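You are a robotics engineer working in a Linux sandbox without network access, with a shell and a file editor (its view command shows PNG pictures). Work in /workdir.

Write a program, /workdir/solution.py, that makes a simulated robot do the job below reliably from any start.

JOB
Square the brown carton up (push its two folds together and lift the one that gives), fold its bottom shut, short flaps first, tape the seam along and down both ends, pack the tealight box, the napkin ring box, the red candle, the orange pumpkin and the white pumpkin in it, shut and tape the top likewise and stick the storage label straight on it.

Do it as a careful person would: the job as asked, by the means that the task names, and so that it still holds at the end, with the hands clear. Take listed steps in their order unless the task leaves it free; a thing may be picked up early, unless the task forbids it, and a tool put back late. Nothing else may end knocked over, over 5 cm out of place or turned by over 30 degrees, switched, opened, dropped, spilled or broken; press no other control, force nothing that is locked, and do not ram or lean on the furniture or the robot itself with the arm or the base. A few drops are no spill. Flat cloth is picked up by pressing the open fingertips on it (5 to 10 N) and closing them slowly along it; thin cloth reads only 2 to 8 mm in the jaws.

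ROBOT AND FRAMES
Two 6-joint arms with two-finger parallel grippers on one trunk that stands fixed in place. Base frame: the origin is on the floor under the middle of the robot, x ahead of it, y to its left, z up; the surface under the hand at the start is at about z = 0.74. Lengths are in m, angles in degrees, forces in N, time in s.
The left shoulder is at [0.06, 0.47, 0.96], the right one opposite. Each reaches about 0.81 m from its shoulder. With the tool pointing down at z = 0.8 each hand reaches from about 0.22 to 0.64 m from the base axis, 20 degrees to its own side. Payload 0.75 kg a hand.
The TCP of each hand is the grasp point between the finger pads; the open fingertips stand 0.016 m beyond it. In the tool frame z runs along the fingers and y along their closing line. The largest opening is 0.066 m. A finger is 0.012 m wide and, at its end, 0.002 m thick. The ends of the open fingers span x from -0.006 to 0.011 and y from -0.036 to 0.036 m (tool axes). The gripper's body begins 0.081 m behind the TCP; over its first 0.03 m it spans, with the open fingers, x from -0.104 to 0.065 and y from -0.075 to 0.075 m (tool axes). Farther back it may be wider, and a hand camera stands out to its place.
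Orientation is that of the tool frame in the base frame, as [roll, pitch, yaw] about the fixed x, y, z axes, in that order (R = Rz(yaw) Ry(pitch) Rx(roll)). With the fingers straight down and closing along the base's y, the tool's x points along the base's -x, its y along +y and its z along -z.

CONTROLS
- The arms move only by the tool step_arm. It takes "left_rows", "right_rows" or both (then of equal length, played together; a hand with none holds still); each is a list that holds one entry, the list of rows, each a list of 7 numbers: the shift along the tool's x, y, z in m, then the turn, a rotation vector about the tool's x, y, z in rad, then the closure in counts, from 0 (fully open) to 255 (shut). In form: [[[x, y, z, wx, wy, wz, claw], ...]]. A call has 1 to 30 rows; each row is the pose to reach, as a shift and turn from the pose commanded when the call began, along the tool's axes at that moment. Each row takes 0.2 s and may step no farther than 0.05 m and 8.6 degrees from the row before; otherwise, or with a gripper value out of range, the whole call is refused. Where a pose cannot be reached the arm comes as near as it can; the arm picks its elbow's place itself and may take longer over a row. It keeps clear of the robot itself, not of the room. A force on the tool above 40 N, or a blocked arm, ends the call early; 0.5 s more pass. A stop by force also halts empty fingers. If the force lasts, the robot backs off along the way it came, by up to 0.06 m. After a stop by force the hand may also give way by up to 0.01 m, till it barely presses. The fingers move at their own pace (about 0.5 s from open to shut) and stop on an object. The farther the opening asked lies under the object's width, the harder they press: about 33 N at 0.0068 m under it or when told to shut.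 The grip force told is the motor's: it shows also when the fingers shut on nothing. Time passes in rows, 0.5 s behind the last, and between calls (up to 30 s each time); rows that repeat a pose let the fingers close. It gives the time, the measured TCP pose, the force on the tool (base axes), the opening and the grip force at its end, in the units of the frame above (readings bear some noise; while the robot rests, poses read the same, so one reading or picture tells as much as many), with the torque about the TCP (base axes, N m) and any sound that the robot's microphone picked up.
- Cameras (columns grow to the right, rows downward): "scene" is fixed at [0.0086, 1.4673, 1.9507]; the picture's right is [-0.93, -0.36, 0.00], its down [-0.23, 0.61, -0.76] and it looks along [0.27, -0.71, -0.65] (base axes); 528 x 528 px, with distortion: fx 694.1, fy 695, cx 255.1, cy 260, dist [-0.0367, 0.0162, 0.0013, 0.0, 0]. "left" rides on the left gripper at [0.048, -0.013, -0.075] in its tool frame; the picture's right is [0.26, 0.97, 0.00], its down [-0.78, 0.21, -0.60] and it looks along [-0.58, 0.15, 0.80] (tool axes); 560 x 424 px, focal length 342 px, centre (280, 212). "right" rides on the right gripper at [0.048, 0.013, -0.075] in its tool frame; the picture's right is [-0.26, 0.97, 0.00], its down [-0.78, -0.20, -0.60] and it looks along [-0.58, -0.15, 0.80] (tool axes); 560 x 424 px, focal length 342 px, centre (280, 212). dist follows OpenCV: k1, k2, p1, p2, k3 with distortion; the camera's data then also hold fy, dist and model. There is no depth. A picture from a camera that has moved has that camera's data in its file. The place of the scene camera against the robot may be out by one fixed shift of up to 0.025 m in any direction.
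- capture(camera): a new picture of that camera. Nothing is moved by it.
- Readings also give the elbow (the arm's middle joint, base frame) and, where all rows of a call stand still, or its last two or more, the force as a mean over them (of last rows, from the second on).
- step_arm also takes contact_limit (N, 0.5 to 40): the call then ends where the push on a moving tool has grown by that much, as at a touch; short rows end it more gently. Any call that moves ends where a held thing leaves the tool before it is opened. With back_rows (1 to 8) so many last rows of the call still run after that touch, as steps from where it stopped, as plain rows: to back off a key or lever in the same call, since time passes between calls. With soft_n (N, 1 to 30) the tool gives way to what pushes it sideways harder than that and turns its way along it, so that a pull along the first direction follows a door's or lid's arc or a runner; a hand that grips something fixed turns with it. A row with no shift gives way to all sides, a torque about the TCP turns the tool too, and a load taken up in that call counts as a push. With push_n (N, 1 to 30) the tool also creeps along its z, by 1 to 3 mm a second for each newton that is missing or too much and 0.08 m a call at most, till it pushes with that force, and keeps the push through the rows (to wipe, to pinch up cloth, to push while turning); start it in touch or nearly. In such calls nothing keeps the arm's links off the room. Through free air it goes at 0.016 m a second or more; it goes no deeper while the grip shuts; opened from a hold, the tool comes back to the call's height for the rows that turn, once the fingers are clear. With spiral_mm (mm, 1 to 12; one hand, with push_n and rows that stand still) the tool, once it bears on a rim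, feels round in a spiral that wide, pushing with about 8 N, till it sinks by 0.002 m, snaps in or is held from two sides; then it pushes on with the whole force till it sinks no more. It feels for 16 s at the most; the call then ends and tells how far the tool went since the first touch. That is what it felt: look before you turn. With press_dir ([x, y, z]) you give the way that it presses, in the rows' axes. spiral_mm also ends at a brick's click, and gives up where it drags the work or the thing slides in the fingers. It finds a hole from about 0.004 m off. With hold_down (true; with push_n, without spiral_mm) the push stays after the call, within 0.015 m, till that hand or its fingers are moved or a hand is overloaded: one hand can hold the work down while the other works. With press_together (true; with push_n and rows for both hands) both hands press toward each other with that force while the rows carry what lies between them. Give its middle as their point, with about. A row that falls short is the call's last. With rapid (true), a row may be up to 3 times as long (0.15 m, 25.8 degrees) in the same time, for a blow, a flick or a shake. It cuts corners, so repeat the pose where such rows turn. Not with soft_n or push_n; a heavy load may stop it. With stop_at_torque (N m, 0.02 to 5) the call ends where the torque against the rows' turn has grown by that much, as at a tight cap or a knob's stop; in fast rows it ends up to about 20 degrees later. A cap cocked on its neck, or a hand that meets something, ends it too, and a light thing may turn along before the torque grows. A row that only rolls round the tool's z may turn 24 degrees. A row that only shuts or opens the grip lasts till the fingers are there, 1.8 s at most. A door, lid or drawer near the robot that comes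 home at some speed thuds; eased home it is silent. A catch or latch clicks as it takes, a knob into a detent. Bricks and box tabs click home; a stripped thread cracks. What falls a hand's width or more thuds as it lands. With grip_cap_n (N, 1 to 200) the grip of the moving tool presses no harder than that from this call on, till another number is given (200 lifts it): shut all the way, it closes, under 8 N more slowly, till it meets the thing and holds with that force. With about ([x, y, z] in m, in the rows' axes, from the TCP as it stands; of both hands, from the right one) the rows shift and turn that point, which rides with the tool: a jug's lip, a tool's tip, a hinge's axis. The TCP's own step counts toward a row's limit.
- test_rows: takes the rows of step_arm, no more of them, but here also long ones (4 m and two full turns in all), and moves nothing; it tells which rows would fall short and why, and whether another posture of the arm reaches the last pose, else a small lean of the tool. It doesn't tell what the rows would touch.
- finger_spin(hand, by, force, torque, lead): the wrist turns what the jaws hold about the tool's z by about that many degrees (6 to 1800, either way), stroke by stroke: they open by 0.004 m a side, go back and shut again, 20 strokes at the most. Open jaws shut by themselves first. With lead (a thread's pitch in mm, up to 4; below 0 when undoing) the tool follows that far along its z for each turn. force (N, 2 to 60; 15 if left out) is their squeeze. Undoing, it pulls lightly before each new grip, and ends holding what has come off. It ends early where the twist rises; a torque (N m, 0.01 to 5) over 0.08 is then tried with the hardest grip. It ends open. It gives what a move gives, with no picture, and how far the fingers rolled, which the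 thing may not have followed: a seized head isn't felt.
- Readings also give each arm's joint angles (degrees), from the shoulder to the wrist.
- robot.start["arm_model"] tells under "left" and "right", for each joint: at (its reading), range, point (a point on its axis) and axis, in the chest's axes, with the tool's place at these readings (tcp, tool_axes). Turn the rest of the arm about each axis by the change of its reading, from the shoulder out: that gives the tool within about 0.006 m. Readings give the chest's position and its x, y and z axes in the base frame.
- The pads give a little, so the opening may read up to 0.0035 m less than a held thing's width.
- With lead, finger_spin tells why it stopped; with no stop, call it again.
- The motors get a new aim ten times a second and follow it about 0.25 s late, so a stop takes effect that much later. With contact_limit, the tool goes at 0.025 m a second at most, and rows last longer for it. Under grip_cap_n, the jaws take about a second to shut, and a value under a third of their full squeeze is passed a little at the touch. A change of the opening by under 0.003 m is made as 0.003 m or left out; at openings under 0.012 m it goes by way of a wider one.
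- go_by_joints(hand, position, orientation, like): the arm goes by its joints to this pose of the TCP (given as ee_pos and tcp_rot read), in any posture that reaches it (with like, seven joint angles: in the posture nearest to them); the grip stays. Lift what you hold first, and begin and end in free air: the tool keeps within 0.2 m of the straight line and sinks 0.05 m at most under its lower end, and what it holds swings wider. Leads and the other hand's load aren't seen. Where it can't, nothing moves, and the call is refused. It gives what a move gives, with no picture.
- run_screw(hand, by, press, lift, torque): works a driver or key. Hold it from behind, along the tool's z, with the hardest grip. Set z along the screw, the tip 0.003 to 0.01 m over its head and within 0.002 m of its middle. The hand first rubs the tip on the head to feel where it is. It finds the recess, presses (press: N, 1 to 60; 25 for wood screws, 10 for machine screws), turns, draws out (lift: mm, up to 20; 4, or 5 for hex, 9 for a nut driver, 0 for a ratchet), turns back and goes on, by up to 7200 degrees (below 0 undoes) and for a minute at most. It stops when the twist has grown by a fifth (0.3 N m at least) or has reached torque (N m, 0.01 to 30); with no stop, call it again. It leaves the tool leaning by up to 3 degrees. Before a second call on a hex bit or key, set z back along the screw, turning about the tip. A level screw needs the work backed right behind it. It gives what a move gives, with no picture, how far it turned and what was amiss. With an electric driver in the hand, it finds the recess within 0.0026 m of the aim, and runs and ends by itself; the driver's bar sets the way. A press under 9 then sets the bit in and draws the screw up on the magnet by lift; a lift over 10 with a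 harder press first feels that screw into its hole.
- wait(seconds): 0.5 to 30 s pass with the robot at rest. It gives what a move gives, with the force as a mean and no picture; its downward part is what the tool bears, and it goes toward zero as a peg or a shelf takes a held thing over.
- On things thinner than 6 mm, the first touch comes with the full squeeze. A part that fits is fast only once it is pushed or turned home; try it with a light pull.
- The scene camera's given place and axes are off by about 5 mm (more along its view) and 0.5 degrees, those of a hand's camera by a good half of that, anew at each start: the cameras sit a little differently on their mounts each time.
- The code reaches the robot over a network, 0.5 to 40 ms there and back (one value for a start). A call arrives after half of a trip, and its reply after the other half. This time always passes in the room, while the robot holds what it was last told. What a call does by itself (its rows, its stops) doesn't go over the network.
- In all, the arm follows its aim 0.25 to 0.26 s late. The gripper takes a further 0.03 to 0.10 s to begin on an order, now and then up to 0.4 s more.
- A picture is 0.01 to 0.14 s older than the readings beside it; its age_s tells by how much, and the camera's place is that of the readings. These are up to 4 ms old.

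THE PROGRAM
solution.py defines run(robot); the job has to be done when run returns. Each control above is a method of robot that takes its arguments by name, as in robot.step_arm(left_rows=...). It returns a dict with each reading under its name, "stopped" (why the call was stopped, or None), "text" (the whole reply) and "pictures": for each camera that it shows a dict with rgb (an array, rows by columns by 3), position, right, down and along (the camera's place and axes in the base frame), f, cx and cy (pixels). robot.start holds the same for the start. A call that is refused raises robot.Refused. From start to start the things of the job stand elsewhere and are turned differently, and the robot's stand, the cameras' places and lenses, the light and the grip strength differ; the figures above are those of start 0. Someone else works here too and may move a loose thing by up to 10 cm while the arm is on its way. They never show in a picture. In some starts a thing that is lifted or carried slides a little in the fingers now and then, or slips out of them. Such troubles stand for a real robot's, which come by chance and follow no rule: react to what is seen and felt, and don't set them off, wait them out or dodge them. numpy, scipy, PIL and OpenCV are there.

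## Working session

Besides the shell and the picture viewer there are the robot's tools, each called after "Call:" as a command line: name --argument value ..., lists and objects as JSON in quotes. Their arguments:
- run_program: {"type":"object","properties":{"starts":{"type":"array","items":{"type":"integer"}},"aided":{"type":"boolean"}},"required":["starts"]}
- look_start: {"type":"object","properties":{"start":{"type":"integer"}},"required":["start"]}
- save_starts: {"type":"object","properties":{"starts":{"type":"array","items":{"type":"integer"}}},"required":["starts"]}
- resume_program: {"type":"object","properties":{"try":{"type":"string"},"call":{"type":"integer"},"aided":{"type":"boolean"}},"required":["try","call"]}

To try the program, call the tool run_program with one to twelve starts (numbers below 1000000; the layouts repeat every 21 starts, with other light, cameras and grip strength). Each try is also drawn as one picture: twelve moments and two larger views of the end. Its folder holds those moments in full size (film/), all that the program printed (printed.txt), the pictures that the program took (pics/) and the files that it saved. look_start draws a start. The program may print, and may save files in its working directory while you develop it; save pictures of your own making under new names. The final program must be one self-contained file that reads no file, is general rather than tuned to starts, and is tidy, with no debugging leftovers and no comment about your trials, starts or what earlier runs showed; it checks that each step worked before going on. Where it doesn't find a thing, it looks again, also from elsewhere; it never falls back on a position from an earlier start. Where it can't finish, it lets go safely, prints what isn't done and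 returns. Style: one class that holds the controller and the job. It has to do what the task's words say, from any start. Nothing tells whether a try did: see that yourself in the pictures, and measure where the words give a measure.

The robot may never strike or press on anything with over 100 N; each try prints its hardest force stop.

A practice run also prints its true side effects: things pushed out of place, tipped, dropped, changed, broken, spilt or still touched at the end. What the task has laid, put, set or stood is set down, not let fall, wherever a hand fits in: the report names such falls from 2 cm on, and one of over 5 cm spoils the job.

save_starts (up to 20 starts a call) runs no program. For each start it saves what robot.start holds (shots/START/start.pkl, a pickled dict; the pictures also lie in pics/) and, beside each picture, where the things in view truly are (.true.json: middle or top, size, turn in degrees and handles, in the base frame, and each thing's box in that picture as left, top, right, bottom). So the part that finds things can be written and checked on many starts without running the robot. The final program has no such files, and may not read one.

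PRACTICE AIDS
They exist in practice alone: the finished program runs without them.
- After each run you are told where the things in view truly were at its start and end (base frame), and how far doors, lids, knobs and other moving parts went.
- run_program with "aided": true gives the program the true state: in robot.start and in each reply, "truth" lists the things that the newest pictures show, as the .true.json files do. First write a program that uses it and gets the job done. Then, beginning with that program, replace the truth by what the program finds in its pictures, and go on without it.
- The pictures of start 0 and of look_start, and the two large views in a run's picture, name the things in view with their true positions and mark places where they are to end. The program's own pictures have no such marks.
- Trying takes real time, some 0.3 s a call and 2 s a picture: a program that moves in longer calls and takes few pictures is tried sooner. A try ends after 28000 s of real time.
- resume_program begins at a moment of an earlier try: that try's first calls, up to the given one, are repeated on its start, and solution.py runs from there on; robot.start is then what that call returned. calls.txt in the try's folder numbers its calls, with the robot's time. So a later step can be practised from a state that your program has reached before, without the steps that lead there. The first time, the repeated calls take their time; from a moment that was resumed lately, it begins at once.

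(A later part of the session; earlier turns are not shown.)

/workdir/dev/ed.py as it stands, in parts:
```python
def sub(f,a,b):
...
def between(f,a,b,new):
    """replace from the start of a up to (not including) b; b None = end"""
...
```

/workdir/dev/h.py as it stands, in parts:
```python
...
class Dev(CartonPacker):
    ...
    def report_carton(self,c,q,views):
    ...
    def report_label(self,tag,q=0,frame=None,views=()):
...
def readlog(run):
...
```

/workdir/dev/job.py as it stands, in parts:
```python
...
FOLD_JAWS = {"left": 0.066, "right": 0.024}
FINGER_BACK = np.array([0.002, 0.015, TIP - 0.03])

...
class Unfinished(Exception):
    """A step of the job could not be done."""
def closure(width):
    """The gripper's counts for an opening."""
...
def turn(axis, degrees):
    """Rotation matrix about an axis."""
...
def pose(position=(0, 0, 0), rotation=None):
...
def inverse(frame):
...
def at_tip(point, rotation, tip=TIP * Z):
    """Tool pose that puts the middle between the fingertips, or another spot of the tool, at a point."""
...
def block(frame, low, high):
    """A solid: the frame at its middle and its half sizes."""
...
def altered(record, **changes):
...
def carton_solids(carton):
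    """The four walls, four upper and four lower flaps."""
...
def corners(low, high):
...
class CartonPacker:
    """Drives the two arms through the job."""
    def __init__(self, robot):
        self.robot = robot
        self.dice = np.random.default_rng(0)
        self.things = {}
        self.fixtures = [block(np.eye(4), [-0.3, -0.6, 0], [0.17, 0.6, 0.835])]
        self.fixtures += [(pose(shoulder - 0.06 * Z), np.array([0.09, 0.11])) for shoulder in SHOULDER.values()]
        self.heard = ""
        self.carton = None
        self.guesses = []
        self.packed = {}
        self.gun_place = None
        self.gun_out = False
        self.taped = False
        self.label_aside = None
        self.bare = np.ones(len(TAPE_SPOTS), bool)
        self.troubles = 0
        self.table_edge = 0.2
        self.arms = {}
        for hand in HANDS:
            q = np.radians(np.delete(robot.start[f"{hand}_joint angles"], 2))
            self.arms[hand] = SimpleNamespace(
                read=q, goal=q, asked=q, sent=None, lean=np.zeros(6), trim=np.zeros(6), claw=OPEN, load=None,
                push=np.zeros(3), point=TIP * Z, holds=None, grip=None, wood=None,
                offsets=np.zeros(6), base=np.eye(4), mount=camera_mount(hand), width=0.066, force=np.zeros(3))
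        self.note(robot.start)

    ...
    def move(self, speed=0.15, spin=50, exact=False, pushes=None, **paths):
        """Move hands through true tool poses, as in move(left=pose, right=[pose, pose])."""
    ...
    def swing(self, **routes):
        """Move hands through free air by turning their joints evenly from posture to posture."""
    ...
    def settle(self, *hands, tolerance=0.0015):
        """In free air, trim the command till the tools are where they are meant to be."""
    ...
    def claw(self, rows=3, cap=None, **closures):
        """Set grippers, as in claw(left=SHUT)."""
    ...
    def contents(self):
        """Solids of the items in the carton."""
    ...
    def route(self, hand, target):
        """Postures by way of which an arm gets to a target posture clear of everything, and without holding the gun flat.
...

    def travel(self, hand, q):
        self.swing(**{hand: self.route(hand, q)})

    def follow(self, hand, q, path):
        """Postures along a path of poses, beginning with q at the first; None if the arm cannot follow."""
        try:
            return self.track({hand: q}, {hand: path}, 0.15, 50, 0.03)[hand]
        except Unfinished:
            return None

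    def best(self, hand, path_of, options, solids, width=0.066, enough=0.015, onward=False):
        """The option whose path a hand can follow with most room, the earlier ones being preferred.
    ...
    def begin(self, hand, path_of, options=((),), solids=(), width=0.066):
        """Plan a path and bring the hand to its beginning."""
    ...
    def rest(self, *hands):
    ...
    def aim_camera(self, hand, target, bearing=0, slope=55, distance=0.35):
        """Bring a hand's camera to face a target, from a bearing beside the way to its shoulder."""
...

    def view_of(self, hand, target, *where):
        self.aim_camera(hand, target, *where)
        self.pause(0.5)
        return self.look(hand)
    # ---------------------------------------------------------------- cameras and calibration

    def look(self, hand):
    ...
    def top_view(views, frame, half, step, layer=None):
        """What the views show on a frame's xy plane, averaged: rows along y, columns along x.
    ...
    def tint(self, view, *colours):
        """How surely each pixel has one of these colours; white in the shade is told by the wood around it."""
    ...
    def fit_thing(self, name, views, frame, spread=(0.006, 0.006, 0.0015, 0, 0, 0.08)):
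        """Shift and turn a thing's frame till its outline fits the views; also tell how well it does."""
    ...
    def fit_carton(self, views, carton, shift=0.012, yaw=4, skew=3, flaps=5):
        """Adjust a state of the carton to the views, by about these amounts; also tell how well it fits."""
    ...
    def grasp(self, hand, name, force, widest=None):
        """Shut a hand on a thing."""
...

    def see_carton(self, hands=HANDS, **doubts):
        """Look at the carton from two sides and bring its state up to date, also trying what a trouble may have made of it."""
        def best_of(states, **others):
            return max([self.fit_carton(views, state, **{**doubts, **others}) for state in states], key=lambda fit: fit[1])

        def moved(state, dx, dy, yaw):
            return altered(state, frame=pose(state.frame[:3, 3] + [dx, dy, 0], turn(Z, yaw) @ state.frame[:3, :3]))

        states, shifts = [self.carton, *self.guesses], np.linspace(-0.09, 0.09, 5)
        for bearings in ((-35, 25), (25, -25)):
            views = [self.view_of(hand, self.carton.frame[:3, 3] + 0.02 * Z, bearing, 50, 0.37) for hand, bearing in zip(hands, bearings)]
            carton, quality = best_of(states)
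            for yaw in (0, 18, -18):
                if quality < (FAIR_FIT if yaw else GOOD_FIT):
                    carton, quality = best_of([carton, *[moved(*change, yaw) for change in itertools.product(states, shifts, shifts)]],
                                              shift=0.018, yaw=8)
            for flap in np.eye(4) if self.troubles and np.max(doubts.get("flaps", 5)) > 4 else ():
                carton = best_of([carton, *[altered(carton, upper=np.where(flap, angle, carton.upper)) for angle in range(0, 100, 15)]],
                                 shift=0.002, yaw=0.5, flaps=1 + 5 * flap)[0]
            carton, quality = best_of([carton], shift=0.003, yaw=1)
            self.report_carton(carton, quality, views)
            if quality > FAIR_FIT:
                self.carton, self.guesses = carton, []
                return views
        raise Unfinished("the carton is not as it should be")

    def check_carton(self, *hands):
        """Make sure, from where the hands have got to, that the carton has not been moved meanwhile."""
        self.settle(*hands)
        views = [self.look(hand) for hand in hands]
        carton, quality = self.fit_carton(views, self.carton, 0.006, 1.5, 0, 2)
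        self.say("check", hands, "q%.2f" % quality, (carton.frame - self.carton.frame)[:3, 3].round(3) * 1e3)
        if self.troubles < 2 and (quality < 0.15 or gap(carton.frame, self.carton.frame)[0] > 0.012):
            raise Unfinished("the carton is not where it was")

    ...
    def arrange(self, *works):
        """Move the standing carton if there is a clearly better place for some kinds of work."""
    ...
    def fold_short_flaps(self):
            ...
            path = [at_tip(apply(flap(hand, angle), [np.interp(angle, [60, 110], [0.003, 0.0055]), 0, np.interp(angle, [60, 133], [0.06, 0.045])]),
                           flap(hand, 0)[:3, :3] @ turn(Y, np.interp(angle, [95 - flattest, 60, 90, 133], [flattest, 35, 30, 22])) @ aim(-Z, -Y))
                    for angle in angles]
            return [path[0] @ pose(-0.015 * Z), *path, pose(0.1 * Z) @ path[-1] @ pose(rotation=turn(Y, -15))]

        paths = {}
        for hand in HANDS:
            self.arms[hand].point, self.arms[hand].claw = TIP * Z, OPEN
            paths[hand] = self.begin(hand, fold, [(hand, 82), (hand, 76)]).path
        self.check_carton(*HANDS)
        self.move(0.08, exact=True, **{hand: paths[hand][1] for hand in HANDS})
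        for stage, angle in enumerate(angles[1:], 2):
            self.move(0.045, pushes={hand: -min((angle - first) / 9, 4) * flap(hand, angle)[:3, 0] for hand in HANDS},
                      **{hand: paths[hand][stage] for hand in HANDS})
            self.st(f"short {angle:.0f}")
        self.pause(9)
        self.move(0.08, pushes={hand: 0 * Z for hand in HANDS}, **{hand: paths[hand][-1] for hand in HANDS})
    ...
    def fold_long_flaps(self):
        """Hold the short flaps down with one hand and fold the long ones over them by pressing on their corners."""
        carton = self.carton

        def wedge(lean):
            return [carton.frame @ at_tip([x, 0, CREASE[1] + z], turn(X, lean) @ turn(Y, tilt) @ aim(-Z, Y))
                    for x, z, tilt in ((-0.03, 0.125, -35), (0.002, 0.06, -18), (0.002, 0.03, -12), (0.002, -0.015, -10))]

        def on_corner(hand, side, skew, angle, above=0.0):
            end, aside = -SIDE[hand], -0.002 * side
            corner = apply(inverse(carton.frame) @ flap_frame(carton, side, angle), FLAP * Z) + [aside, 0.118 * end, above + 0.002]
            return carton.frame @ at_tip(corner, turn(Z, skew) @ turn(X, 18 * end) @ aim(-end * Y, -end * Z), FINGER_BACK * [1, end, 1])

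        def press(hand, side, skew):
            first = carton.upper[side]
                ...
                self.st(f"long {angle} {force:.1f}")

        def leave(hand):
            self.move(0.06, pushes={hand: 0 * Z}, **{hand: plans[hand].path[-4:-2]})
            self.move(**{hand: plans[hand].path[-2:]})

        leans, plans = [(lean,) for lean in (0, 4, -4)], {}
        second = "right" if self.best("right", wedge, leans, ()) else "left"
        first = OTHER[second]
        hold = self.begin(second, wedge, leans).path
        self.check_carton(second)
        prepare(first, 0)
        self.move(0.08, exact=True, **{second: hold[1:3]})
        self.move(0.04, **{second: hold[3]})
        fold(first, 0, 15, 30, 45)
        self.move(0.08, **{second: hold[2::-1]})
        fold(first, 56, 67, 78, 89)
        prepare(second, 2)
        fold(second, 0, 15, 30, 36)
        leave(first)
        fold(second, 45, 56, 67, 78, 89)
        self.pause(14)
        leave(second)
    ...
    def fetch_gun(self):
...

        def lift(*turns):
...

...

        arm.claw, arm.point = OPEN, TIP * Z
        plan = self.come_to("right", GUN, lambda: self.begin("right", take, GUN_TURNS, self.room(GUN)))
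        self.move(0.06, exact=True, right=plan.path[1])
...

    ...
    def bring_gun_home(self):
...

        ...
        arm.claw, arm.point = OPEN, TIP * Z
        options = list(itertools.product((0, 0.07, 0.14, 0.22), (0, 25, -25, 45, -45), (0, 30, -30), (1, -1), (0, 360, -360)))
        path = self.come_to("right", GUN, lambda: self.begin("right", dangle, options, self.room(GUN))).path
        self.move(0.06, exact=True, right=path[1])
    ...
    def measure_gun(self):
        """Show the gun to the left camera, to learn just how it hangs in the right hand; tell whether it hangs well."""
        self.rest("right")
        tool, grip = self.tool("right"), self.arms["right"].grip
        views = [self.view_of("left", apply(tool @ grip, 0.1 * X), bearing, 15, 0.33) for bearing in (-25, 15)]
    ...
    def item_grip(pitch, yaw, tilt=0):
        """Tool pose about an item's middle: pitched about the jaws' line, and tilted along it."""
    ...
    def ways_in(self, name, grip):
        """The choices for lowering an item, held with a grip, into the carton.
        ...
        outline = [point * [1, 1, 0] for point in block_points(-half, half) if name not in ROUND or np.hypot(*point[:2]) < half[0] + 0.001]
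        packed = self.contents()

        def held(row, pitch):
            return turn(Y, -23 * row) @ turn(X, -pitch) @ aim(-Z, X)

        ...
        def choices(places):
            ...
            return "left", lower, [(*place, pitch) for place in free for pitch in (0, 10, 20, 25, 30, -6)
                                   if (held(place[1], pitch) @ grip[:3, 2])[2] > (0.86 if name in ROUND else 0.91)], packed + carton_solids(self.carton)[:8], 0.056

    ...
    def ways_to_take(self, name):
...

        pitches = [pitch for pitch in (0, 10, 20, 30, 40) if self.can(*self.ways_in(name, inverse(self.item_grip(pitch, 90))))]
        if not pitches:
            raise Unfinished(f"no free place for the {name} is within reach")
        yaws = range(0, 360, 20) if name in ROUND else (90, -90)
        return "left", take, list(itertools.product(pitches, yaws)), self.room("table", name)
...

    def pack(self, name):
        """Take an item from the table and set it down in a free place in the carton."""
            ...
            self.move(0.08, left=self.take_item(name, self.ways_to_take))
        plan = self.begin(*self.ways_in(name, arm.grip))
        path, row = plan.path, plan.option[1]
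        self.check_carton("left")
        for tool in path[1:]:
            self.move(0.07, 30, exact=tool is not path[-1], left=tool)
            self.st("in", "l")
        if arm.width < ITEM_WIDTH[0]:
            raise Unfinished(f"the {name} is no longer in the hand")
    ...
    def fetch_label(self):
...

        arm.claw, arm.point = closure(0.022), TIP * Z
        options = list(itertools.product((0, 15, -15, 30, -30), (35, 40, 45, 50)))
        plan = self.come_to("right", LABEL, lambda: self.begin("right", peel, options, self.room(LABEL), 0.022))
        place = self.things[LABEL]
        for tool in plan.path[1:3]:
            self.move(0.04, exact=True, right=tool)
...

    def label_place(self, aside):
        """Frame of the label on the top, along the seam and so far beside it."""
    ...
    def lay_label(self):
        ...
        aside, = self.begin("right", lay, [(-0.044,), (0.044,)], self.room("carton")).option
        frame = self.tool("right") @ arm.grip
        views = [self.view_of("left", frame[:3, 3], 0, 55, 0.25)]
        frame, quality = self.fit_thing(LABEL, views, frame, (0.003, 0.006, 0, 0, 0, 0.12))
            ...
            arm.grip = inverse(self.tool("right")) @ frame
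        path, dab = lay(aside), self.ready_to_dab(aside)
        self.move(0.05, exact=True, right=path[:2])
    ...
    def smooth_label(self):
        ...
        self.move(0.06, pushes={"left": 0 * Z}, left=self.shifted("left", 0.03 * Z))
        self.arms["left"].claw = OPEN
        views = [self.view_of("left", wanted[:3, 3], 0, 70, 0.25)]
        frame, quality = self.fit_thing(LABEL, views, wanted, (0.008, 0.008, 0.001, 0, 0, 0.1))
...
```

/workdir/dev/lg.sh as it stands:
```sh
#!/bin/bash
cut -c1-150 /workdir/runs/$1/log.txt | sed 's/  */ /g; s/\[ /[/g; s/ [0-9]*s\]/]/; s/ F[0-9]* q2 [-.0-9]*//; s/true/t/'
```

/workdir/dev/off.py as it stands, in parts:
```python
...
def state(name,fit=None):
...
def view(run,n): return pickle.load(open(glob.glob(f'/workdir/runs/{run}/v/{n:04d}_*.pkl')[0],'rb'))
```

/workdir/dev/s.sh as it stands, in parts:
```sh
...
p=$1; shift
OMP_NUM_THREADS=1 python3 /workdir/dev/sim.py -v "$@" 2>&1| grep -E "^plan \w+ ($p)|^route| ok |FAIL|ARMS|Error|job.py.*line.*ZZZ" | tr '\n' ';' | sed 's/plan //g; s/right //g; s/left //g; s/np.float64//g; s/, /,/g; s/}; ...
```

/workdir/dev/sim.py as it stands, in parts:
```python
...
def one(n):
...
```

```bash
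cd /workdir/dev; cat > x_t.py <<'EOF'
from off import *
L=readlog('095_start19')
for r in L:
    n,t,sent,read,goal,push,F,M,w=r['right']
    if n in (424,425,868,869): print(n,np.degrees(read).round(),np.degrees(goal).round())
EOF
python x_t.py; grep -c "out of reach" ../runs/095_start*/log.txt | tr '\n' ' ' | sed 's/..\/runs\/095_start//g; s/\/log.txt//g'; echo; ./lg.sh 095_start19 | sed -n '/STEP square_up/,/STEP stand_up/p' | sed 's/ w[0-9][0-9.]*//g; s/np.float64//g' | cut -c1-112 | grep -v MARK | head -24; sed -n '135,$p' ../src/50_tape.py
```

```text
424 [  14.   -4.  130.  -91.  -69. -150.] [  14.   -4.  130.  -92.  -69. -150.]
425 [ 12.  -9. 119. -45.  -1. -88.] [ 10. -15. 105.   0.  90.  10.]
868 [ 23.  35.  87. 133. -39. -14.] [ 23.  35.  87. 133. -39. -14.]
869 [ 19.  20.  92.  98.  -0. -12.] [ 10. -15. 105.   0.  90.  10.]
10:0 11:0 12:0 13:0 14:0 15:0 17:0 18:0 19:4 20:0 7:0 9:0 
[40] STEP square_up
[46] carton q0.54 err [-4. -3. -2.] y-0.1 skew -88.3 [0. 0. 0. 0.]
[46] lw=2.0 C(424 69 742 y-87 t0)
[46] plan left slide ['left', 25] 40
[47] plan right slide ['right', 25] 23
[59] carton q0.56 err [-3. -3. -3.] y-0.7 skew -88.0 [0. 0. 0. 0.]
[59] rw=2.0 C(444 84 742 y-97 t0)
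[64] check ('left', 'right') q0.63 [1. -1. 1.]
[80] level {'left': (0.00830649988255372), 'right': (0.0034645511155454445)}
[80] felt rw=2.0 C(444 86 746 y-97 t2) |l e1,-2,7 F-3.6,2.7,-8 |r e4,3,10 F-3.4,-2.9,5
[83] pinch 3.5 rw=2.0 C(444 87 742 y-97 t0) |l e1,-3,3 F0.3,4.1,5 |r e1,3,4 F0.2,-3.0,-3
[84] pinch 3.7 rw=2.0 C(444 87 742 y-97 t0) |l e1,0,3 F-0.1,5.1,8 |r e2,0,4 F0.5,-3.5,-9
[85] bend -0 rw=2.0 C(444 87 748 y-97 t3) |l e1,0,3 F-0.8,5.5,1 |r e0,0,1 F1.3,-2.5,-9
[86] bend 1 rw=2.0 C(444 87 748 y-97 t3) |l e1,-1,4 F-1.3,10.1,3 |r e0,0,1 F1.1,-5.8,-16
[87] bend 1 rw=2.0 C(445 87 748 y-97 t3) |l e1,-1,4 F-1.2,11.6,2 |r e1,0,1 F2.0,-8.8,-17
[88] bend 2 rw=13.4 C(445 86 742 y-97 t0) |l e2,0,4 F-1.1,11.5,-1 |r e3,1,1 F4.3,-6.5,-30
[89] bend 2 rw=21.6 C(445 86 742 y-97 t0) |l e2,0,4 F-1.4,11.4,0 |r e4,2,4 F4.5,-4.2,-26
[90] bend 2 rw=32.3 C(447 85 742 y-97 t0) |l e4,-1,4 F-1.4,8.1,1 |r e4,2,6 F3.5,-2.6,-17
[91] bend 5 rw=46.5 C(446 83 742 y-97 t0) |l e5,-1,4 F-0.9,5.5,-3 |r e1,6,9 F1.3,-1.5,-10
[92] bend 23 rw=11.0 C(440 76 742 y-98 t0) |l e-10,-14,3 F0.3,0.0,-4 |r e-5,9,5 F-0.6,-0.2,-9
[92] TROUBLE 1 square_up the carton's fold slips from the fingers @ square_up:1426 bend:1399
[105] carton q0.56 err [-3. -2. -1.] y-0.6 skew -79.0 [0. 0. 0. 0.]
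[105] rw=11.0 C(440 76 742 y-98 t0)
[110] check ('left', 'right') q0.55 [0. -2. -2.]
                self.fetch_gun()
            if self.measure_gun():
                return
            self.return_gun()
        raise Unfinished("the tape gun does not hang as it should")

    def tape_seam(self):
        """Lay the tape up one end, along the seam and down the other end, while the left hand holds the flaps shut.

        At the ends the gun lies as flat as there is room for, since a press across it would pry it from the pads.
        """
        flaps = (5, 1, 5, 1) if self.bare[3:-3].any() else 0
        if self.troubles:
            self.see_carton(("left", "left"), skew=0.5, flaps=flaps)
        self.arrange("taping")
        self.ready_gun()
        self.see_carton(("left", "left"), skew=0.5, flaps=flaps)
        box = self.carton.frame
        over, beside = TOP + ROLLER_RADIUS + 0.01, END + ROLLER_RADIUS

        def up(flattest):
            leans = -np.minimum(np.interp(box[2, 3] + END_SPOTS - TABLE, [0.072, 0.095], [64, 76]), flattest)
            return [self.at_roller(-beside - 0.04, 0.06, leans[0]), self.at_roller(-beside - 0.012, END_SPOTS[0], leans[0]),
                    *[self.at_roller(-beside, z, lean) for z, lean in zip(END_SPOTS, leans)],
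                    self.at_roller(-beside - 0.012, over, leans[-1]), self.at_roller(-beside, over)]

        def roll(high, fall, pitch):
            return [*first, self.at_roller(0, over - 0.01), self.at_roller(SEAM[1], over), self.at_roller(beside + 0.015, over, 25),
                    self.at_roller(beside + 0.012, TOP, high, pitch),
                    self.at_roller(beside, 0.043, high - fall / 5, pitch), self.at_roller(beside, 0.01, high - fall, pitch)]

        def bear(x, y, bearing, lean):
            return [box @ at_tip([x, y, TOP + z], turn(Z, bearing) @ turn(Y, lean) @ aim(-Z, -Y)) for z in (0.072 if x == 0 else 0.03, 0.005)]

        def straddle(lean):
            return [*bear(0, 0.06, 90, lean), bear(0.06, 0.05, 30, 55)[0]]

        def hold(path):
            self.move(exact=True, left=path[0])
            self.move(0.03, left=path[1])
            self.press(left=-10 * Z)
            self.st("hold")
            if abs(self.tip("left")[2] - box[2, 3] - TOP - 0.004) > 0.008:
                raise Unfinished("the flaps do not close under the left hand")

        solids = self.room("carton", "table")
        first = self.plan("right", up, [(76,), (65,), (45,), (0,)], solids, 0.022).path
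        path = self.begin("right", roll, list(itertools.product((80, 76, 70, 62, 54, 46), (0, 5, 10, 15, 20), (0, 15))), solids, 0.022).path
        self.arms["left"].claw, self.arms["left"].point = OPEN, TIP * Z
        astride = self.begin("left", straddle, [(40,), (30,), (50,)]).path
        self.check_carton("left")
        hold(astride)
        if self.bare[:4].any():
            self.move(0.06, exact=True, right=path[1])
            self.tape_end(path[2:5], box[:3, 1], 5)
        self.move(0.05, 30, right=path[5:7])
        self.lay_tape(SEAM[0], -0.01)
        swept = sum([self.arm_solids("right", q) for q in self.follow("right", self.arms["right"].goal, path[7:])[::3]], [])
        self.move(0.06, pushes={"left": 0 * Z}, left=self.shifted("left", 0.025 * Z))
        self.arms["left"].claw = closure(0.03)
        hold(self.plan("left", bear, list(itertools.product([0.06], (0.05, 0.08), (45, 30, 15), (50, 60))), swept, 0.03, onward=True).path)
        self.lay_tape(-0.01, SEAM[1])
        self.move(0.05, pushes={"right": 0 * Z}, right=[path[8]] * 2)
        if self.bare[-4:].any():
            self.move(0.05, 30, right=path[9:11])
            self.tape_end(path[11:], -box[:3, 1], 3.5)
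            clear = [self.shifted("right", far * box[:3, 1]) for far in (0, 0.004, 0.008, 0.012)]
            self.move(0.04, right=[tool for tool in clear if self.postures("right", tool, 0.01)])
        self.move(0.06, pushes={"left": 0 * Z}, left=self.shifted("left", 0.05 * Z))
        self.arms["left"].claw, self.carton.upper[:], self.taped = OPEN, 90, True
        self.st("off", "")
        self.draw_in_gun()
        self.report_gun()

    def tape_shade(self, view, spot, facing):
        """How much yellower than the card beside it a spot of the seam shows in a view; not a number where it does not show."""
        box, shades = self.carton.frame, []
        for across in ((-0.015, -0.008, 0.008, 0.015), (-0.05, -0.038, 0.038, 0.05)):
            points = apply(box, [spot + x * X + far * np.cross(X, facing) for x in across for far in (-0.003, 0, 0.003)])
            pixels = project(view, points)[0].T[::-1]
            shown = ndimage.map_coordinates(view.clear, pixels, order=0) & (unit(view.frame[:3, 3] - points) @ box[:3, :3] @ facing > 0.3)
            green, blue = (ndimage.map_coordinates(view.rgb[..., k] + 6.0, pixels[:, shown], order=1) for k in (1, 2))
            shades.append(np.median(np.log(green / blue)) if shown.sum() > 3 else np.nan)
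        return shades[0] - shades[1]

    def bare_spots(self):
        """Look along the seam and at both ends; tell for each spot of the tape's way whether it is bare."""
        views = self.see_carton(skew=0.5, flaps=(3, 0, 3, 0))
        for bearings in ((0, 55), (30, 30)):
            for hand, bearing in zip(HANDS, bearings):
                views.append(self.view_of(hand, apply(self.carton.frame, [0, -SIDE[hand] * END, 0.04]), bearing, 42, 0.27))
            shades = np.array([[self.tape_shade(view, *spot) for spot in TAPE_SPOTS] for view in views])
            for row in shades: self.say("tape", " ".join("  ." if np.isnan(x) else "%3d" % (100 * x) for x in row))
            covered = (shades > 0.15).any(0)
            if covered.all():
                break
        return ~covered

    def check_tape(self):
        """See that the flaps stay shut and that the tape runs along the seam and down both ends."""
        self.bare, self.taped = self.bare_spots(), False
        if self.carton.upper.min() < 76 or self.bare[1:-1].any() or (self.bare.any() and not self.troubles):
            raise Unfinished("the tape does not cover the seam and both ends")
        self.bare[:] = True

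    def draw_in_gun(self):
        """Tuck the gun in with wrist and elbow, where there is room for that, so that the shoulder can raise it."""
        arm = self.arms["right"]
        if not self.stalls("right", arm.goal):
            return
        self.rest("left")
        bearing, reach, _, *wrist = np.degrees(arm.goal)

        def tucked(bearing, reach, bend):
            return np.radians([bearing, reach, bend, 85, -102, np.clip(reach + bend - 258, -168, -120)])

        def strain(choice):
            q = tucked(choice[0], reach, choice[1])
            return (max(weight_torques("right", q, arm.load)[1], MOST_LIFT - 0.3) + (abs(choice[0] - bearing) + choice[1]) / 1000
                    + 50 * max(0, 0.02 - self.margin("right", q, self.room(), arm.width)))

        free, bend = min(itertools.product(np.linspace(bearing - 30, 0, 8), range(20, 90, 4)), key=strain)
        self.say("tuck", bearing, reach, free, bend, strain((free, bend)))
        self.swing(right=[np.radians([bearing, reach, 20, *wrist]), tucked(bearing - 30, reach, 20), tucked(free, reach, 20),
                          tucked(free, reach, bend), tucked(free, 15, bend + 45)])

    def tape_end(self, stations, inward, hardest):
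        """Press the tape onto an end wall spot by spot, harder and harder till it is heard to take or the jaws give."""
        arm = self.arms["right"]
        for tool in stations:
            self.heard, width = "", arm.width
            self.move(0.04, 30, right=pose(-self.roller_miss(0.03)[2] * Z) @ tool)
            for force in np.arange(2.0, hardest + 0.1, 0.5):
                if "rip" in self.heard or arm.width > width + 0.001:
                    break
                self.press(right=force * inward)
                self.report_gun(tag=force)
            self.press(right=0 * inward)

    def roller_miss(self, most):
        """How far the roller is from where it is meant to be, in the carton's axes."""
        miss = (self.tip("right") - apply(self.goal("right"), self.arms["right"].point)) @ self.carton.frame[:3, :3]
        if np.linalg.norm(miss) > most:
            raise Unfinished("the roller runs off its way")
        return miss

    def set_roller(self, y):
        """Set the roller lightly on the seam; the touch teaches just how low it hangs in the hand."""
        arm = self.arms["right"]
        if arm.push.any():
            self.move(0.05, pushes={"right": 0 * Z}, right=[self.shifted("right", 0.008 * Z)] * 2)
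        self.move(0.05, exact=True, right=self.at_roller(y, TOP + ROLLER_RADIUS + 0.01))
        self.move(0.02, pushes={"right": -3.7 * Z}, right=[self.at_roller(y, TOP + ROLLER_RADIUS)] * 3)
        self.report_gun(tag="set")
        tool = self.tool("right")
        self.hang_gun(inverse(tool) @ pose(-(0.001 + self.roller_miss(0.02)[2]) * Z) @ tool @ arm.grip)

    def lay_tape(self, start, end):
        """Roll the tape on along a stretch of the seam, and again harder unless it was heard coming off the roll all the way."""
        for harder in (1, 1.25):
            self.heard = ""
            if harder > 1 or not self.arms["right"].push.any():
                self.set_roller(start)
            if self.roll_along(start, end, harder * TOP_PRESS) < 0.045 or not self.bare[3:-3].any():
                return
        raise Unfinished("no tape comes off the roll")

    def roll_along(self, start, end, press):
        """Roll along the seam, pulling as hard as the roller drags; gives the longest stretch without a sound of tape."""
        rips, pull = [start], 0.5
        for y in [*np.arange(start, end, 0.006), *[end] * 3]:
            self.move(0.04, pushes={"right": self.carton.frame[:3, :3] @ [0, pull, -press]},
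                      right=[self.at_roller(y, TOP + ROLLER_RADIUS)] * 2)
            if abs(y) > 0.1: self.report_gun(tag=round(pull, 1))
            ahead = self.roller_miss(0.025)[1]
            pull = np.clip(pull - 100 * ahead, 0, 2)
            if "rip" in self.heard:
                rips.append(y + ahead)
            self.heard = ""
            if y + ahead > end - 0.0015 or rips[-1] > SEAM[1] - 0.015:
                break
        self.say("rips", (np.sort(rips) * 1e3).round())
        return np.diff([*rips, end]).max()
```

```bash
cd /workdir/dev; ./lg.sh 095_start17 | sed -n '/STEP seal2/,/TROUBLE/p' | grep -v -e "work place" -e "^\[[0-9]*\] [a-z]*=" -e "see tape" | sed 's/ *|.*//; s/ [a-z]*=[-0-9.]*//g' | cut -c1-100 | tail -52
```

```text
[605] plan right lift [68, 0, 7] 50
[606] [-136 -465 120] t [-131 -455 117] sw [2 0] w22.3 ripsnap
[614] gun fit q0.57 [-3. 0. 1.] [0.4 -0.1 -0.6]
[614] [3 -184 260] t [7 -181 262] sw [0 -2] w22.1 ripsnap
[620] carton q0.65 err [-1. 1. -2.] y0.5 skew -0.1 [54. 88. 54. 88.]
[620] plan right up [45] 23
[620] plan right roll [80, 20, 15] 18
[622] plan left straddle [30] 50
[627] check ('left',) q0.58 [2. -1. -1.]
[633] hold
[638] 2.0 [0 -130 15] t [5 -135 13] sw [2 0] w21.9 
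[639] 2.5 [0 -129 15] t [6 -134 13] sw [1 0] w21.9 
[640] 3.0 [0 -129 16] t [5 -134 12] sw [1 1] w21.9 
[641] 3.5 [0 -128 16] t [6 -134 14] sw [2 1] w21.9 
[642] 4.0 [0 -128 16] t [7 -134 12] sw [2 1] w21.9 
[643] 4.5 [0 -128 16] t [7 -134 12] sw [2 1] w21.9 rip
[646] 2.0 [-2 -128 33] t [5 -134 28] sw [2 1] w21.9 
[647] 2.5 [-1 -128 34] t [6 -134 30] sw [2 1] w21.9 
[648] 3.0 [0 -128 34] t [6 -134 30] sw [2 1] w21.9 
[649] 3.5 [-1 -128 34] t [6 -134 30] sw [2 1] w21.9 
[650] 4.0 [-1 -127 33] t [6 -134 27] sw [2 2] w21.9 rip
[653] 2.0 [-2 -127 53] t [6 -135 46] sw [2 2] w21.9 rip
[659] set [0 -101 71] t [6 -107 71] sw [2 1] w21.9 rip
[675] rips [-100. -99. -90. -69. -52. -28. -9.]
[676] plan left bear [0.06, 0.05, 30, 50] 21
[680] hold
[700] 0.4 [-2 105 68] t [1 102 70] sw [1 0] w21.9 
[701] 0.3 [-1 110 68] t [2 106 70] sw [1 0] w21.9 rip
[701] rips [-10. 8. 31. 51. 67. 86. 110.]
[705] 2.0 [-6 137 40] t [2 137 35] sw [2 -2] w22.1 rip
[708] 2.0 [-3 134 8] t [4 139 -1] sw [2 -4] w22.5 
[709] 2.5 [-3 130 7] t [2 139 -6] sw [2 -6] w23.0 
[710] 3.0 [-1 124 9] t [2 139 -9] sw [1 -8] w23.5 
[713] off 
[714] tuck 89.2027 59.427 33.8301 64 11.0194
[715] !! step_arm None ['heard: snap']
[716] [-328 -359 238] t [-315 -379 217] sw [1 -8] w23.2 snap
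[716] plan right lay [68, 0, 7] 50
[722] [-129 -455 -22] t [-134 -454 -42] sw [1 -7] w23.0 snap
[729] gun back (np.float64(0.007546201107016968), np.float64(0.8298510134885337))
[735] carton q0.50 err [-1. 3. -1.] y0.8 skew 0.4 [90. 90. 86. 90.]
[741] tape . . . 66 69 68 70 70 71 73 72 73 74 72 70 . . .
[741] tape . . . 55 53 49 44 40 32 25 19 15 11 10 11 . . .
[741] tape . . . 53 52 54 56 60 62 62 64 65 67 69 68 75 74 8
[741] tape 50 56 48 -3 -4 -2 0 3 5 10 13 16 20 22 24 . . .
[747] tape . . . 66 69 68 70 70 71 73 72 73 74 72 70 . . .
[747] tape . . . 55 53 49 44 40 32 25 19 15 11 10 11 . . .
[747] tape . . . 53 52 54 56 60 62 62 64 65 67 69 68 75 74 8
[747] tape 50 56 48 -3 -4 -2 0 3 5 10 13 16 20 22 24 . . .
[747] tape . . . 53 52 59 53 58 61 61 67 67 69 68 70 74 70 0
[747] tape 46 43 38 50 44 40 37 34 . . . . . . . . . .
[747] TROUBLE 1 seal2 the tape does not cover the seam and both ends @ seal:2254 check_tape:1916
```

```bash
cd /workdir/dev; ./lg.sh 095_start17 | sed -n '/TROUBLE 1/,/STEP lay_label/p' | grep -e "\] [2-5]\.[05] " -e "\] tape" | cut -c1-90 | tail -14; cat ed.py; cat build.py
```

```text
[845] 2.0 [-1 134 12] t [6 138 7] sw [1 -2] w21.9 
[846] 2.5 [0 133 12] t [6 139 5] sw [1 -3] w22.1 
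[847] 3.0 [1 129 13] t [7 138 2] sw [1 -5] w22.5 
[848] 3.5 [4 122 13] t [7 139 -5] sw [1 -8] w23.2 
[878] tape . . . 66 68 70 73 72 71 74 71 73 72 73 70 . . .
[878] tape . . . 56 53 49 46 43 35 30 21 17 13 11 11 . . .
[878] tape . . . 53 54 55 59 60 58 63 64 67 70 71 69 79 76 10
[878] tape 40 48 48 -3 -3 -1 1 3 7 10 14 16 20 23 26 . . .
[884] tape . . . 66 68 70 73 72 71 74 71 73 72 73 70 . . .
[884] tape . . . 56 53 49 46 43 35 30 21 17 13 11 11 . . .
[884] tape . . . 53 54 55 59 60 58 63 64 67 70 71 69 79 76 10
[884] tape 40 48 48 -3 -3 -1 1 3 7 10 14 16 20 23 26 . . .
[884] tape . . . 53 54 56 64 62 60 68 68 65 70 70 73 76 73 0
[884] tape 46 42 42 49 44 42 37 34 35 . . . . . . . . .
def sub(f,a,b):
    f='/workdir/'+(f if '/' in f else 'src/'+[n for n in __import__('os').listdir('/workdir/src') if n.startswith(f)][0])
    s=open(f).read(); assert s.count(a)==1,(f,a,s.count(a)); open(f,'w').write(s.replace(a,b))
def between(f,a,b,new):
    """replace from the start of a up to (not including) b; b None = end"""
    f='/workdir/'+(f if '/' in f else 'src/'+[n for n in __import__('os').listdir('/workdir/src') if n.startswith(f)][0])
    s=open(f).read(); assert s.count(a)==1,(f,a,s.count(a)); i=s.index(a); j=s.index(b,i+1) if b else len(s); open(f,'w').write(s[:i]+new+s[j:])
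import glob
def source():
    return ''.join(open(f).read() for f in sorted(glob.glob('/workdir/src/*.py')))
def write():
    open('/workdir/dev/job.py','w').write(source())
if __name__=='__main__': write()

def undefined(path='/workdir/dev/job.py'):
    import dis,builtins,ast,re
    src=open(path).read(); code=compile(src,path,'exec'); top={i.argval for i in dis.get_instructions(code) if i.opname=='STORE_NAME'}; used=set()
    def walk(c):
        used.update(i.argval for i in dis.get_instructions(c) if i.opname=='LOAD_GLOBAL' or (c is code and i.opname=='LOAD_NAME'))
        for k in c.co_consts:
            if hasattr(k,'co_code'): walk(k)
    walk(code)
    defs=set(re.findall(r'def (\w+)\(',src))|set(re.findall(r'self\.(\w+)(?:\[:\])?(?:, self\.[\w.]+)* =',src))|set(re.findall(r', self\.(\w+)(?=(?:, self\.\w+)* =)',src))
    calls={c for c in re.findall(r'self\.(\w+)\(',src) if c not in defs and not c.startswith('report_') and c not in('st','say','mark','snap')}
    return sorted(used-top-set(dir(builtins)))+sorted(calls),sorted(top-used-{'__doc__','run'})
```

```bash
cd /workdir/dev
cat > x_e.py <<'EOF'
from ed import *
# travel retry
sub('15','''    def travel(self, hand, q):
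        self.swing(**{hand: self.route(hand, q)})
''','''    def travel(self, hand, q):
        """Bring an arm to a posture, setting out anew if its wrist sticks on the way."""
        for last in (False, False, True):
            try:
                return self.swing(**{hand: self.route(hand, q)})
            except Unfinished as trouble:
                if last or "out of reach" not in str(trouble):
                    raise
''')
sub('15','''    def view_of(self, hand, target, *where):
        self.aim_camera(hand, target, *where)
''','''    def view_of(self, hand, target, *where):
        """A picture of a target, past fingers that are open unless they hold something."""
        self.aim_camera(hand, target, *where)
        if self.arms[hand].claw != OPEN and not self.arms[hand].holds:
            self.claw(**{hand: OPEN})
''')
# see_carton
between('40','    def see_carton(','    def check_carton(','''    def see_carton(self, hands=HANDS, **doubts):
        """Look at the carton from several sides and bring its state up to date, also trying what a trouble may have made of it."""
        def best_of(states, bonus=0.0, **others):
            fits = [self.fit_carton(views, state, **{**doubts, **others}) for state in states]
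            return max(fits, key=lambda fit: fit[1] + bonus * (fit is fits[0]))

        def moved(state, dx, dy, yaw):
            return altered(state, frame=pose(state.frame[:3, 3] + [dx, dy, 0], turn(Z, yaw) @ state.frame[:3, :3]))

        def seen_from(*bearings):
            return [self.view_of(hand, self.carton.frame[:3, 3] + 0.02 * Z, bearing, 50, 0.37) for hand, bearing in zip(hands, bearings)]

        states, shifts = [self.carton, *self.guesses], np.linspace(-0.09, 0.09, 5)
        views = seen_from(-35, 25)
        carton, quality = best_of(states[:1])
        if quality < GOOD_FIT or self.guesses:
            views += seen_from(40, -25)
            carton, quality = best_of(states, 0.02)
        for yaw in (0, 18, -18):
            if quality < (FAIR_FIT if yaw else GOOD_FIT):
                carton, quality = best_of([carton, *[moved(*change, yaw) for change in itertools.product(states, shifts, shifts)]],
                                          0.04, shift=0.018, yaw=8)
        for flap in np.eye(4) if self.troubles and np.max(doubts.get("flaps", 5)) > 4 else ():
            carton = best_of([carton, *[altered(carton, upper=np.where(flap, angle, carton.upper)) for angle in range(0, 100, 15)]],
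                             shift=0.002, yaw=0.5, flaps=1 + 5 * flap)[0]
        carton, quality = best_of([carton], shift=0.003, yaw=1)
        self.report_carton(carton, quality, views)
        if quality < FAIR_FIT:
            raise Unfinished("the carton is not as it should be")
        self.carton, self.guesses = carton, []
        return views

''')
# long flaps
sub('40','''by pressing on their corners."""
        carton = self.carton
''','''by pressing on their corners."""
        if self.troubles:
            self.see_carton(skew=1)
            self.arrange("folding", "taping")
        carton = self.carton
''')
sub('40','''        self.move(0.08, **{second: hold[2::-1]})
''','''        self.claw(**{second: closure(0.036)})
        self.move(0.08, **{second: hold[2::-1]})
''')
sub('40','''        first = OTHER[second]
        hold =''','''        first = OTHER[second]
        self.arms[second].point, self.arms[second].claw = TIP * Z, OPEN
        hold =''')
sub('00','FINGER_BACK = np.array([0.002, 0.015, TIP - 0.03])','FINGER_BACK = np.array([0.002, 0.018, TIP - 0.038])')
sub('40','[(hand, 82), (hand, 76)]','[(hand, flattest) for flattest in (82, 76, 70, 64)]')
# gun
sub('50','(1, -1), (0, 360, -360)))','(1, -1),\n                                         np.add.outer((0, 14, -14), (0, 360, -360)).ravel()))')
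# pack
sub('60','''        packed = self.contents()

''','''        packed = self.contents()
        walls = [block(frame, -half, half + 0.2 * X) for frame, half in carton_solids(self.carton)[:8]]

''')
sub('60','''0.91)], packed + carton_solids(self.carton)[:8], 0.056''','''0.91)], packed + walls, 0.056''')
sub('60','''            self.rest("right")
            for _''','''            self.watch_carton()
            for _''')
sub('60','''        plan = self.begin(*self.ways_in(name, arm.grip))
        path, row = plan.path, plan.option[1]
        self.check_carton("left")
        for tool in path[1:]:
            self.move(0.07, 30, exact=tool is not path[-1], left=tool)
            self.st("in", "l")
''','''        else:
            self.see_carton(("right", "right"), skew=0)
            self.watch_carton()
        plan = self.begin(*self.ways_in(name, arm.grip))
        path, row = plan.path, plan.option[1]
        self.check_carton("right")
        for tool in path[1:]:
            self.settle("left")
            self.move(0.07, 30, left=tool)
            self.st("in", "l")
            if self.tool("left")[2, 3] > tool[2, 3] + 0.012:
                raise Unfinished(f"the {name} does not go down into the carton")
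''')
sub('60','''    def pack(self, name):''','''    def watch_carton(self):
        """Station the right hand where it has the carton in view and is out of the left one's way."""
        self.aim_camera("right", self.carton.frame[:3, 3] + 0.06 * Z, 10, 45, 0.46)

    def pack(self, name):''')
EOF
python x_e.py; cat > x_t.py <<'EOF'
from off import *
for st,name in (('095_start18/pack_orange','white pumpkin'),('095_start18/pack_tealight','napkin ring box'),('095_start18/set_upright','tealight box'),('095_start18/pack_napkin','red candle')):
  J=state(st); print(name)
  for gp in (0,20):
    grip=inverse(J.item_grip(gp,90)); h,f,opts,sol,w=J.ways_in(name,grip); sol=sol[len(J.packed):]; row=1 if name in ROUND else -1
    for y in {'white pumpkin':(-.045,-.054,-.062),'napkin ring box':(-.045,-.05),'tealight box':(.048,),'red candle':(.004,.06,.066)}[name]:
        o=[]
        for p in (-6,0,10,20,25,30,35,40):
            b=J.best(h,f,[(0,row,y,p)],sol,w); o.append('  --' if b is None else '%4d'%round(b.room*1e3))
        if gp==20: print(gp,y,*o)
EOF
python x_t.py
```

```text
white pumpkin
20 -0.045   --   --   --   -2   -2   -4  -13  -28
20 -0.054   --   --   --  -11   -2   -3  -11  -21
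20 -0.062   --   --   --  -19   -8   -3   -9  -20
napkin ring box
20 -0.045   --   --   --   -4    1   -1   -5  -10
20 -0.05   --   --   --   -9    1   -1   -3   -8
tealight box
20 0.048    6    6  -10  -24  -32  -38  -43  -42
red candle
20 0.004   --   --    3    0   -9  -26  -40  -50
20 0.06    2   -6  -22  -35  -40  -41  -42  -49
20 0.066   -4  -12  -28  -40  -42  -41  -46  -50
```

```bash
cd /workdir/dev; cat > x_e.py <<'EOF'
from ed import *
sub('60','''        pitches = [pitch for pitch in (0, 10, 20, 30, 40) if self.can(*self.ways_in(name, inverse(self.item_grip(pitch, 90))))]
        if not pitches:
            raise Unfinished(f"no free place for the {name} is within reach")
''','''        plans = {pitch: self.best(*self.ways_in(name, inverse(self.item_grip(pitch, 90)))) for pitch in (0, 10, 20, 30, 40)}
        most = max(plan.room if plan else -1 for plan in plans.values())
        if most < -0.012:
            raise Unfinished(f"no free place for the {name} is within reach")
        pitches = [pitch for pitch, plan in plans.items() if plan and plan.room > min(most, 0) - 0.003]
''')
sub('70','''        arm.claw, arm.point = closure(0.022), TIP * Z
''','''        arm.claw, arm.point = OPEN, TIP * Z
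''')
between('70','        place = self.things[LABEL]\n','    def label_place','''        self.feeder = self.things[LABEL]
        self.claw(right=closure(0.022))
        for tool in plan.path[1:3]:
            self.move(0.04, exact=True, right=tool)
        self.grasp("right", LABEL, 200)
        arm.grip = inverse(at_tip([-0.043, 0, 0], turn(Y, -DROOP) @ turn(Z, plan.option[0]) @ aim(X, Z)))
        self.move(0.04, right=plan.path[3:])

    def see_label(self, expected, slope, spread):
        """The label's frame, if the left camera finds its outline and its white face near an expected one."""
        views = []
        for bearing in (0, 25):
            views.append(self.view_of("left", expected[:3, 3], bearing, slope, 0.25))
            frame, quality = self.fit_thing(LABEL, views, expected, spread)
            white = self.top_view(views, frame, (0.055, 0.036), 0.002, lambda view: self.tint(view, "white"))[0].mean()
            self.report_label(f"white {white:.2f}", quality, frame, views)
            if quality > 0.3 and quality + white > 0.7:
                return frame
        return None

''')
between('70','        frame = self.tool("right") @ arm.grip\n','        path, dab =','''        frame = self.see_label(self.tool("right") @ arm.grip, 55, (0.003, 0.006, 0, 0, 0, 0.12))
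        if frame is None:
            arm.holds, self.things[LABEL] = None, self.feeder
            raise Unfinished("the label is not in the hand")
        arm.grip = inverse(self.tool("right")) @ frame
''')
between('70','''        self.arms["left"].claw = OPEN
        views =''',None,'''        frame = self.see_label(wanted, 70, (0.008, 0.008, 0.001, 0, 0, 0.1))
        if frame is None or gap(frame, wanted)[1] > 8:
            raise Unfinished("the label is not straight on the top")
''')
sub('10','''        self.label_aside = None
''','''        self.feeder = None
        self.label_aside = None
''')
EOF
python x_e.py; cat > x_t.py <<'EOF'
from off import *
import re
for s in (7,9,11,12,13,15,17,19,20):
    run=f'095_start{s}'; J=state(run+'/smooth_label'); o=[s]
    for l in open(f'/workdir/runs/{run}/log.txt'):
        m=re.match(r'\[(\d+) .*label (in hand|stuck) q',l)
        if m:
            v=view(run,int(m[1])); v.tints=None
            if m[2]=='stuck': E=J.label_place(J.label_aside); sp=(0.008, 0.008, 0.001, 0, 0, 0.1)
            else: E=v.tools['right']@J.arms['right'].grip; sp=(0.003, 0.006, 0, 0, 0, 0.12)
            f,q=CartonPacker.fit_thing(J,LABEL,[v],E,sp)
            o+=[m[2],'q%.2f w%.2f'%(q,J.top_view([v], f, (0.055, 0.036), 0.002, lambda view: J.tint(view, "white"))[0].mean())]
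    print(*o)
EOF
python x_t.py
```

```text
7 in hand q0.65 w0.82 stuck q0.93 w0.91
9 in hand q0.76 w0.83 stuck q0.89 w0.92
11 in hand q0.66 w0.78 stuck q0.89 w0.89
12 in hand q0.27 w0.09 stuck q0.31 w0.38
13 in hand q0.62 w0.74 stuck q0.93 w0.92
15 in hand q0.62 w0.84 stuck q0.87 w0.95
17 in hand q0.65 w0.84 stuck q0.87 w0.90
19 in hand q0.63 w0.72 stuck q0.87 w0.82
20 in hand q0.77 w0.79 stuck q0.87 w0.91
```

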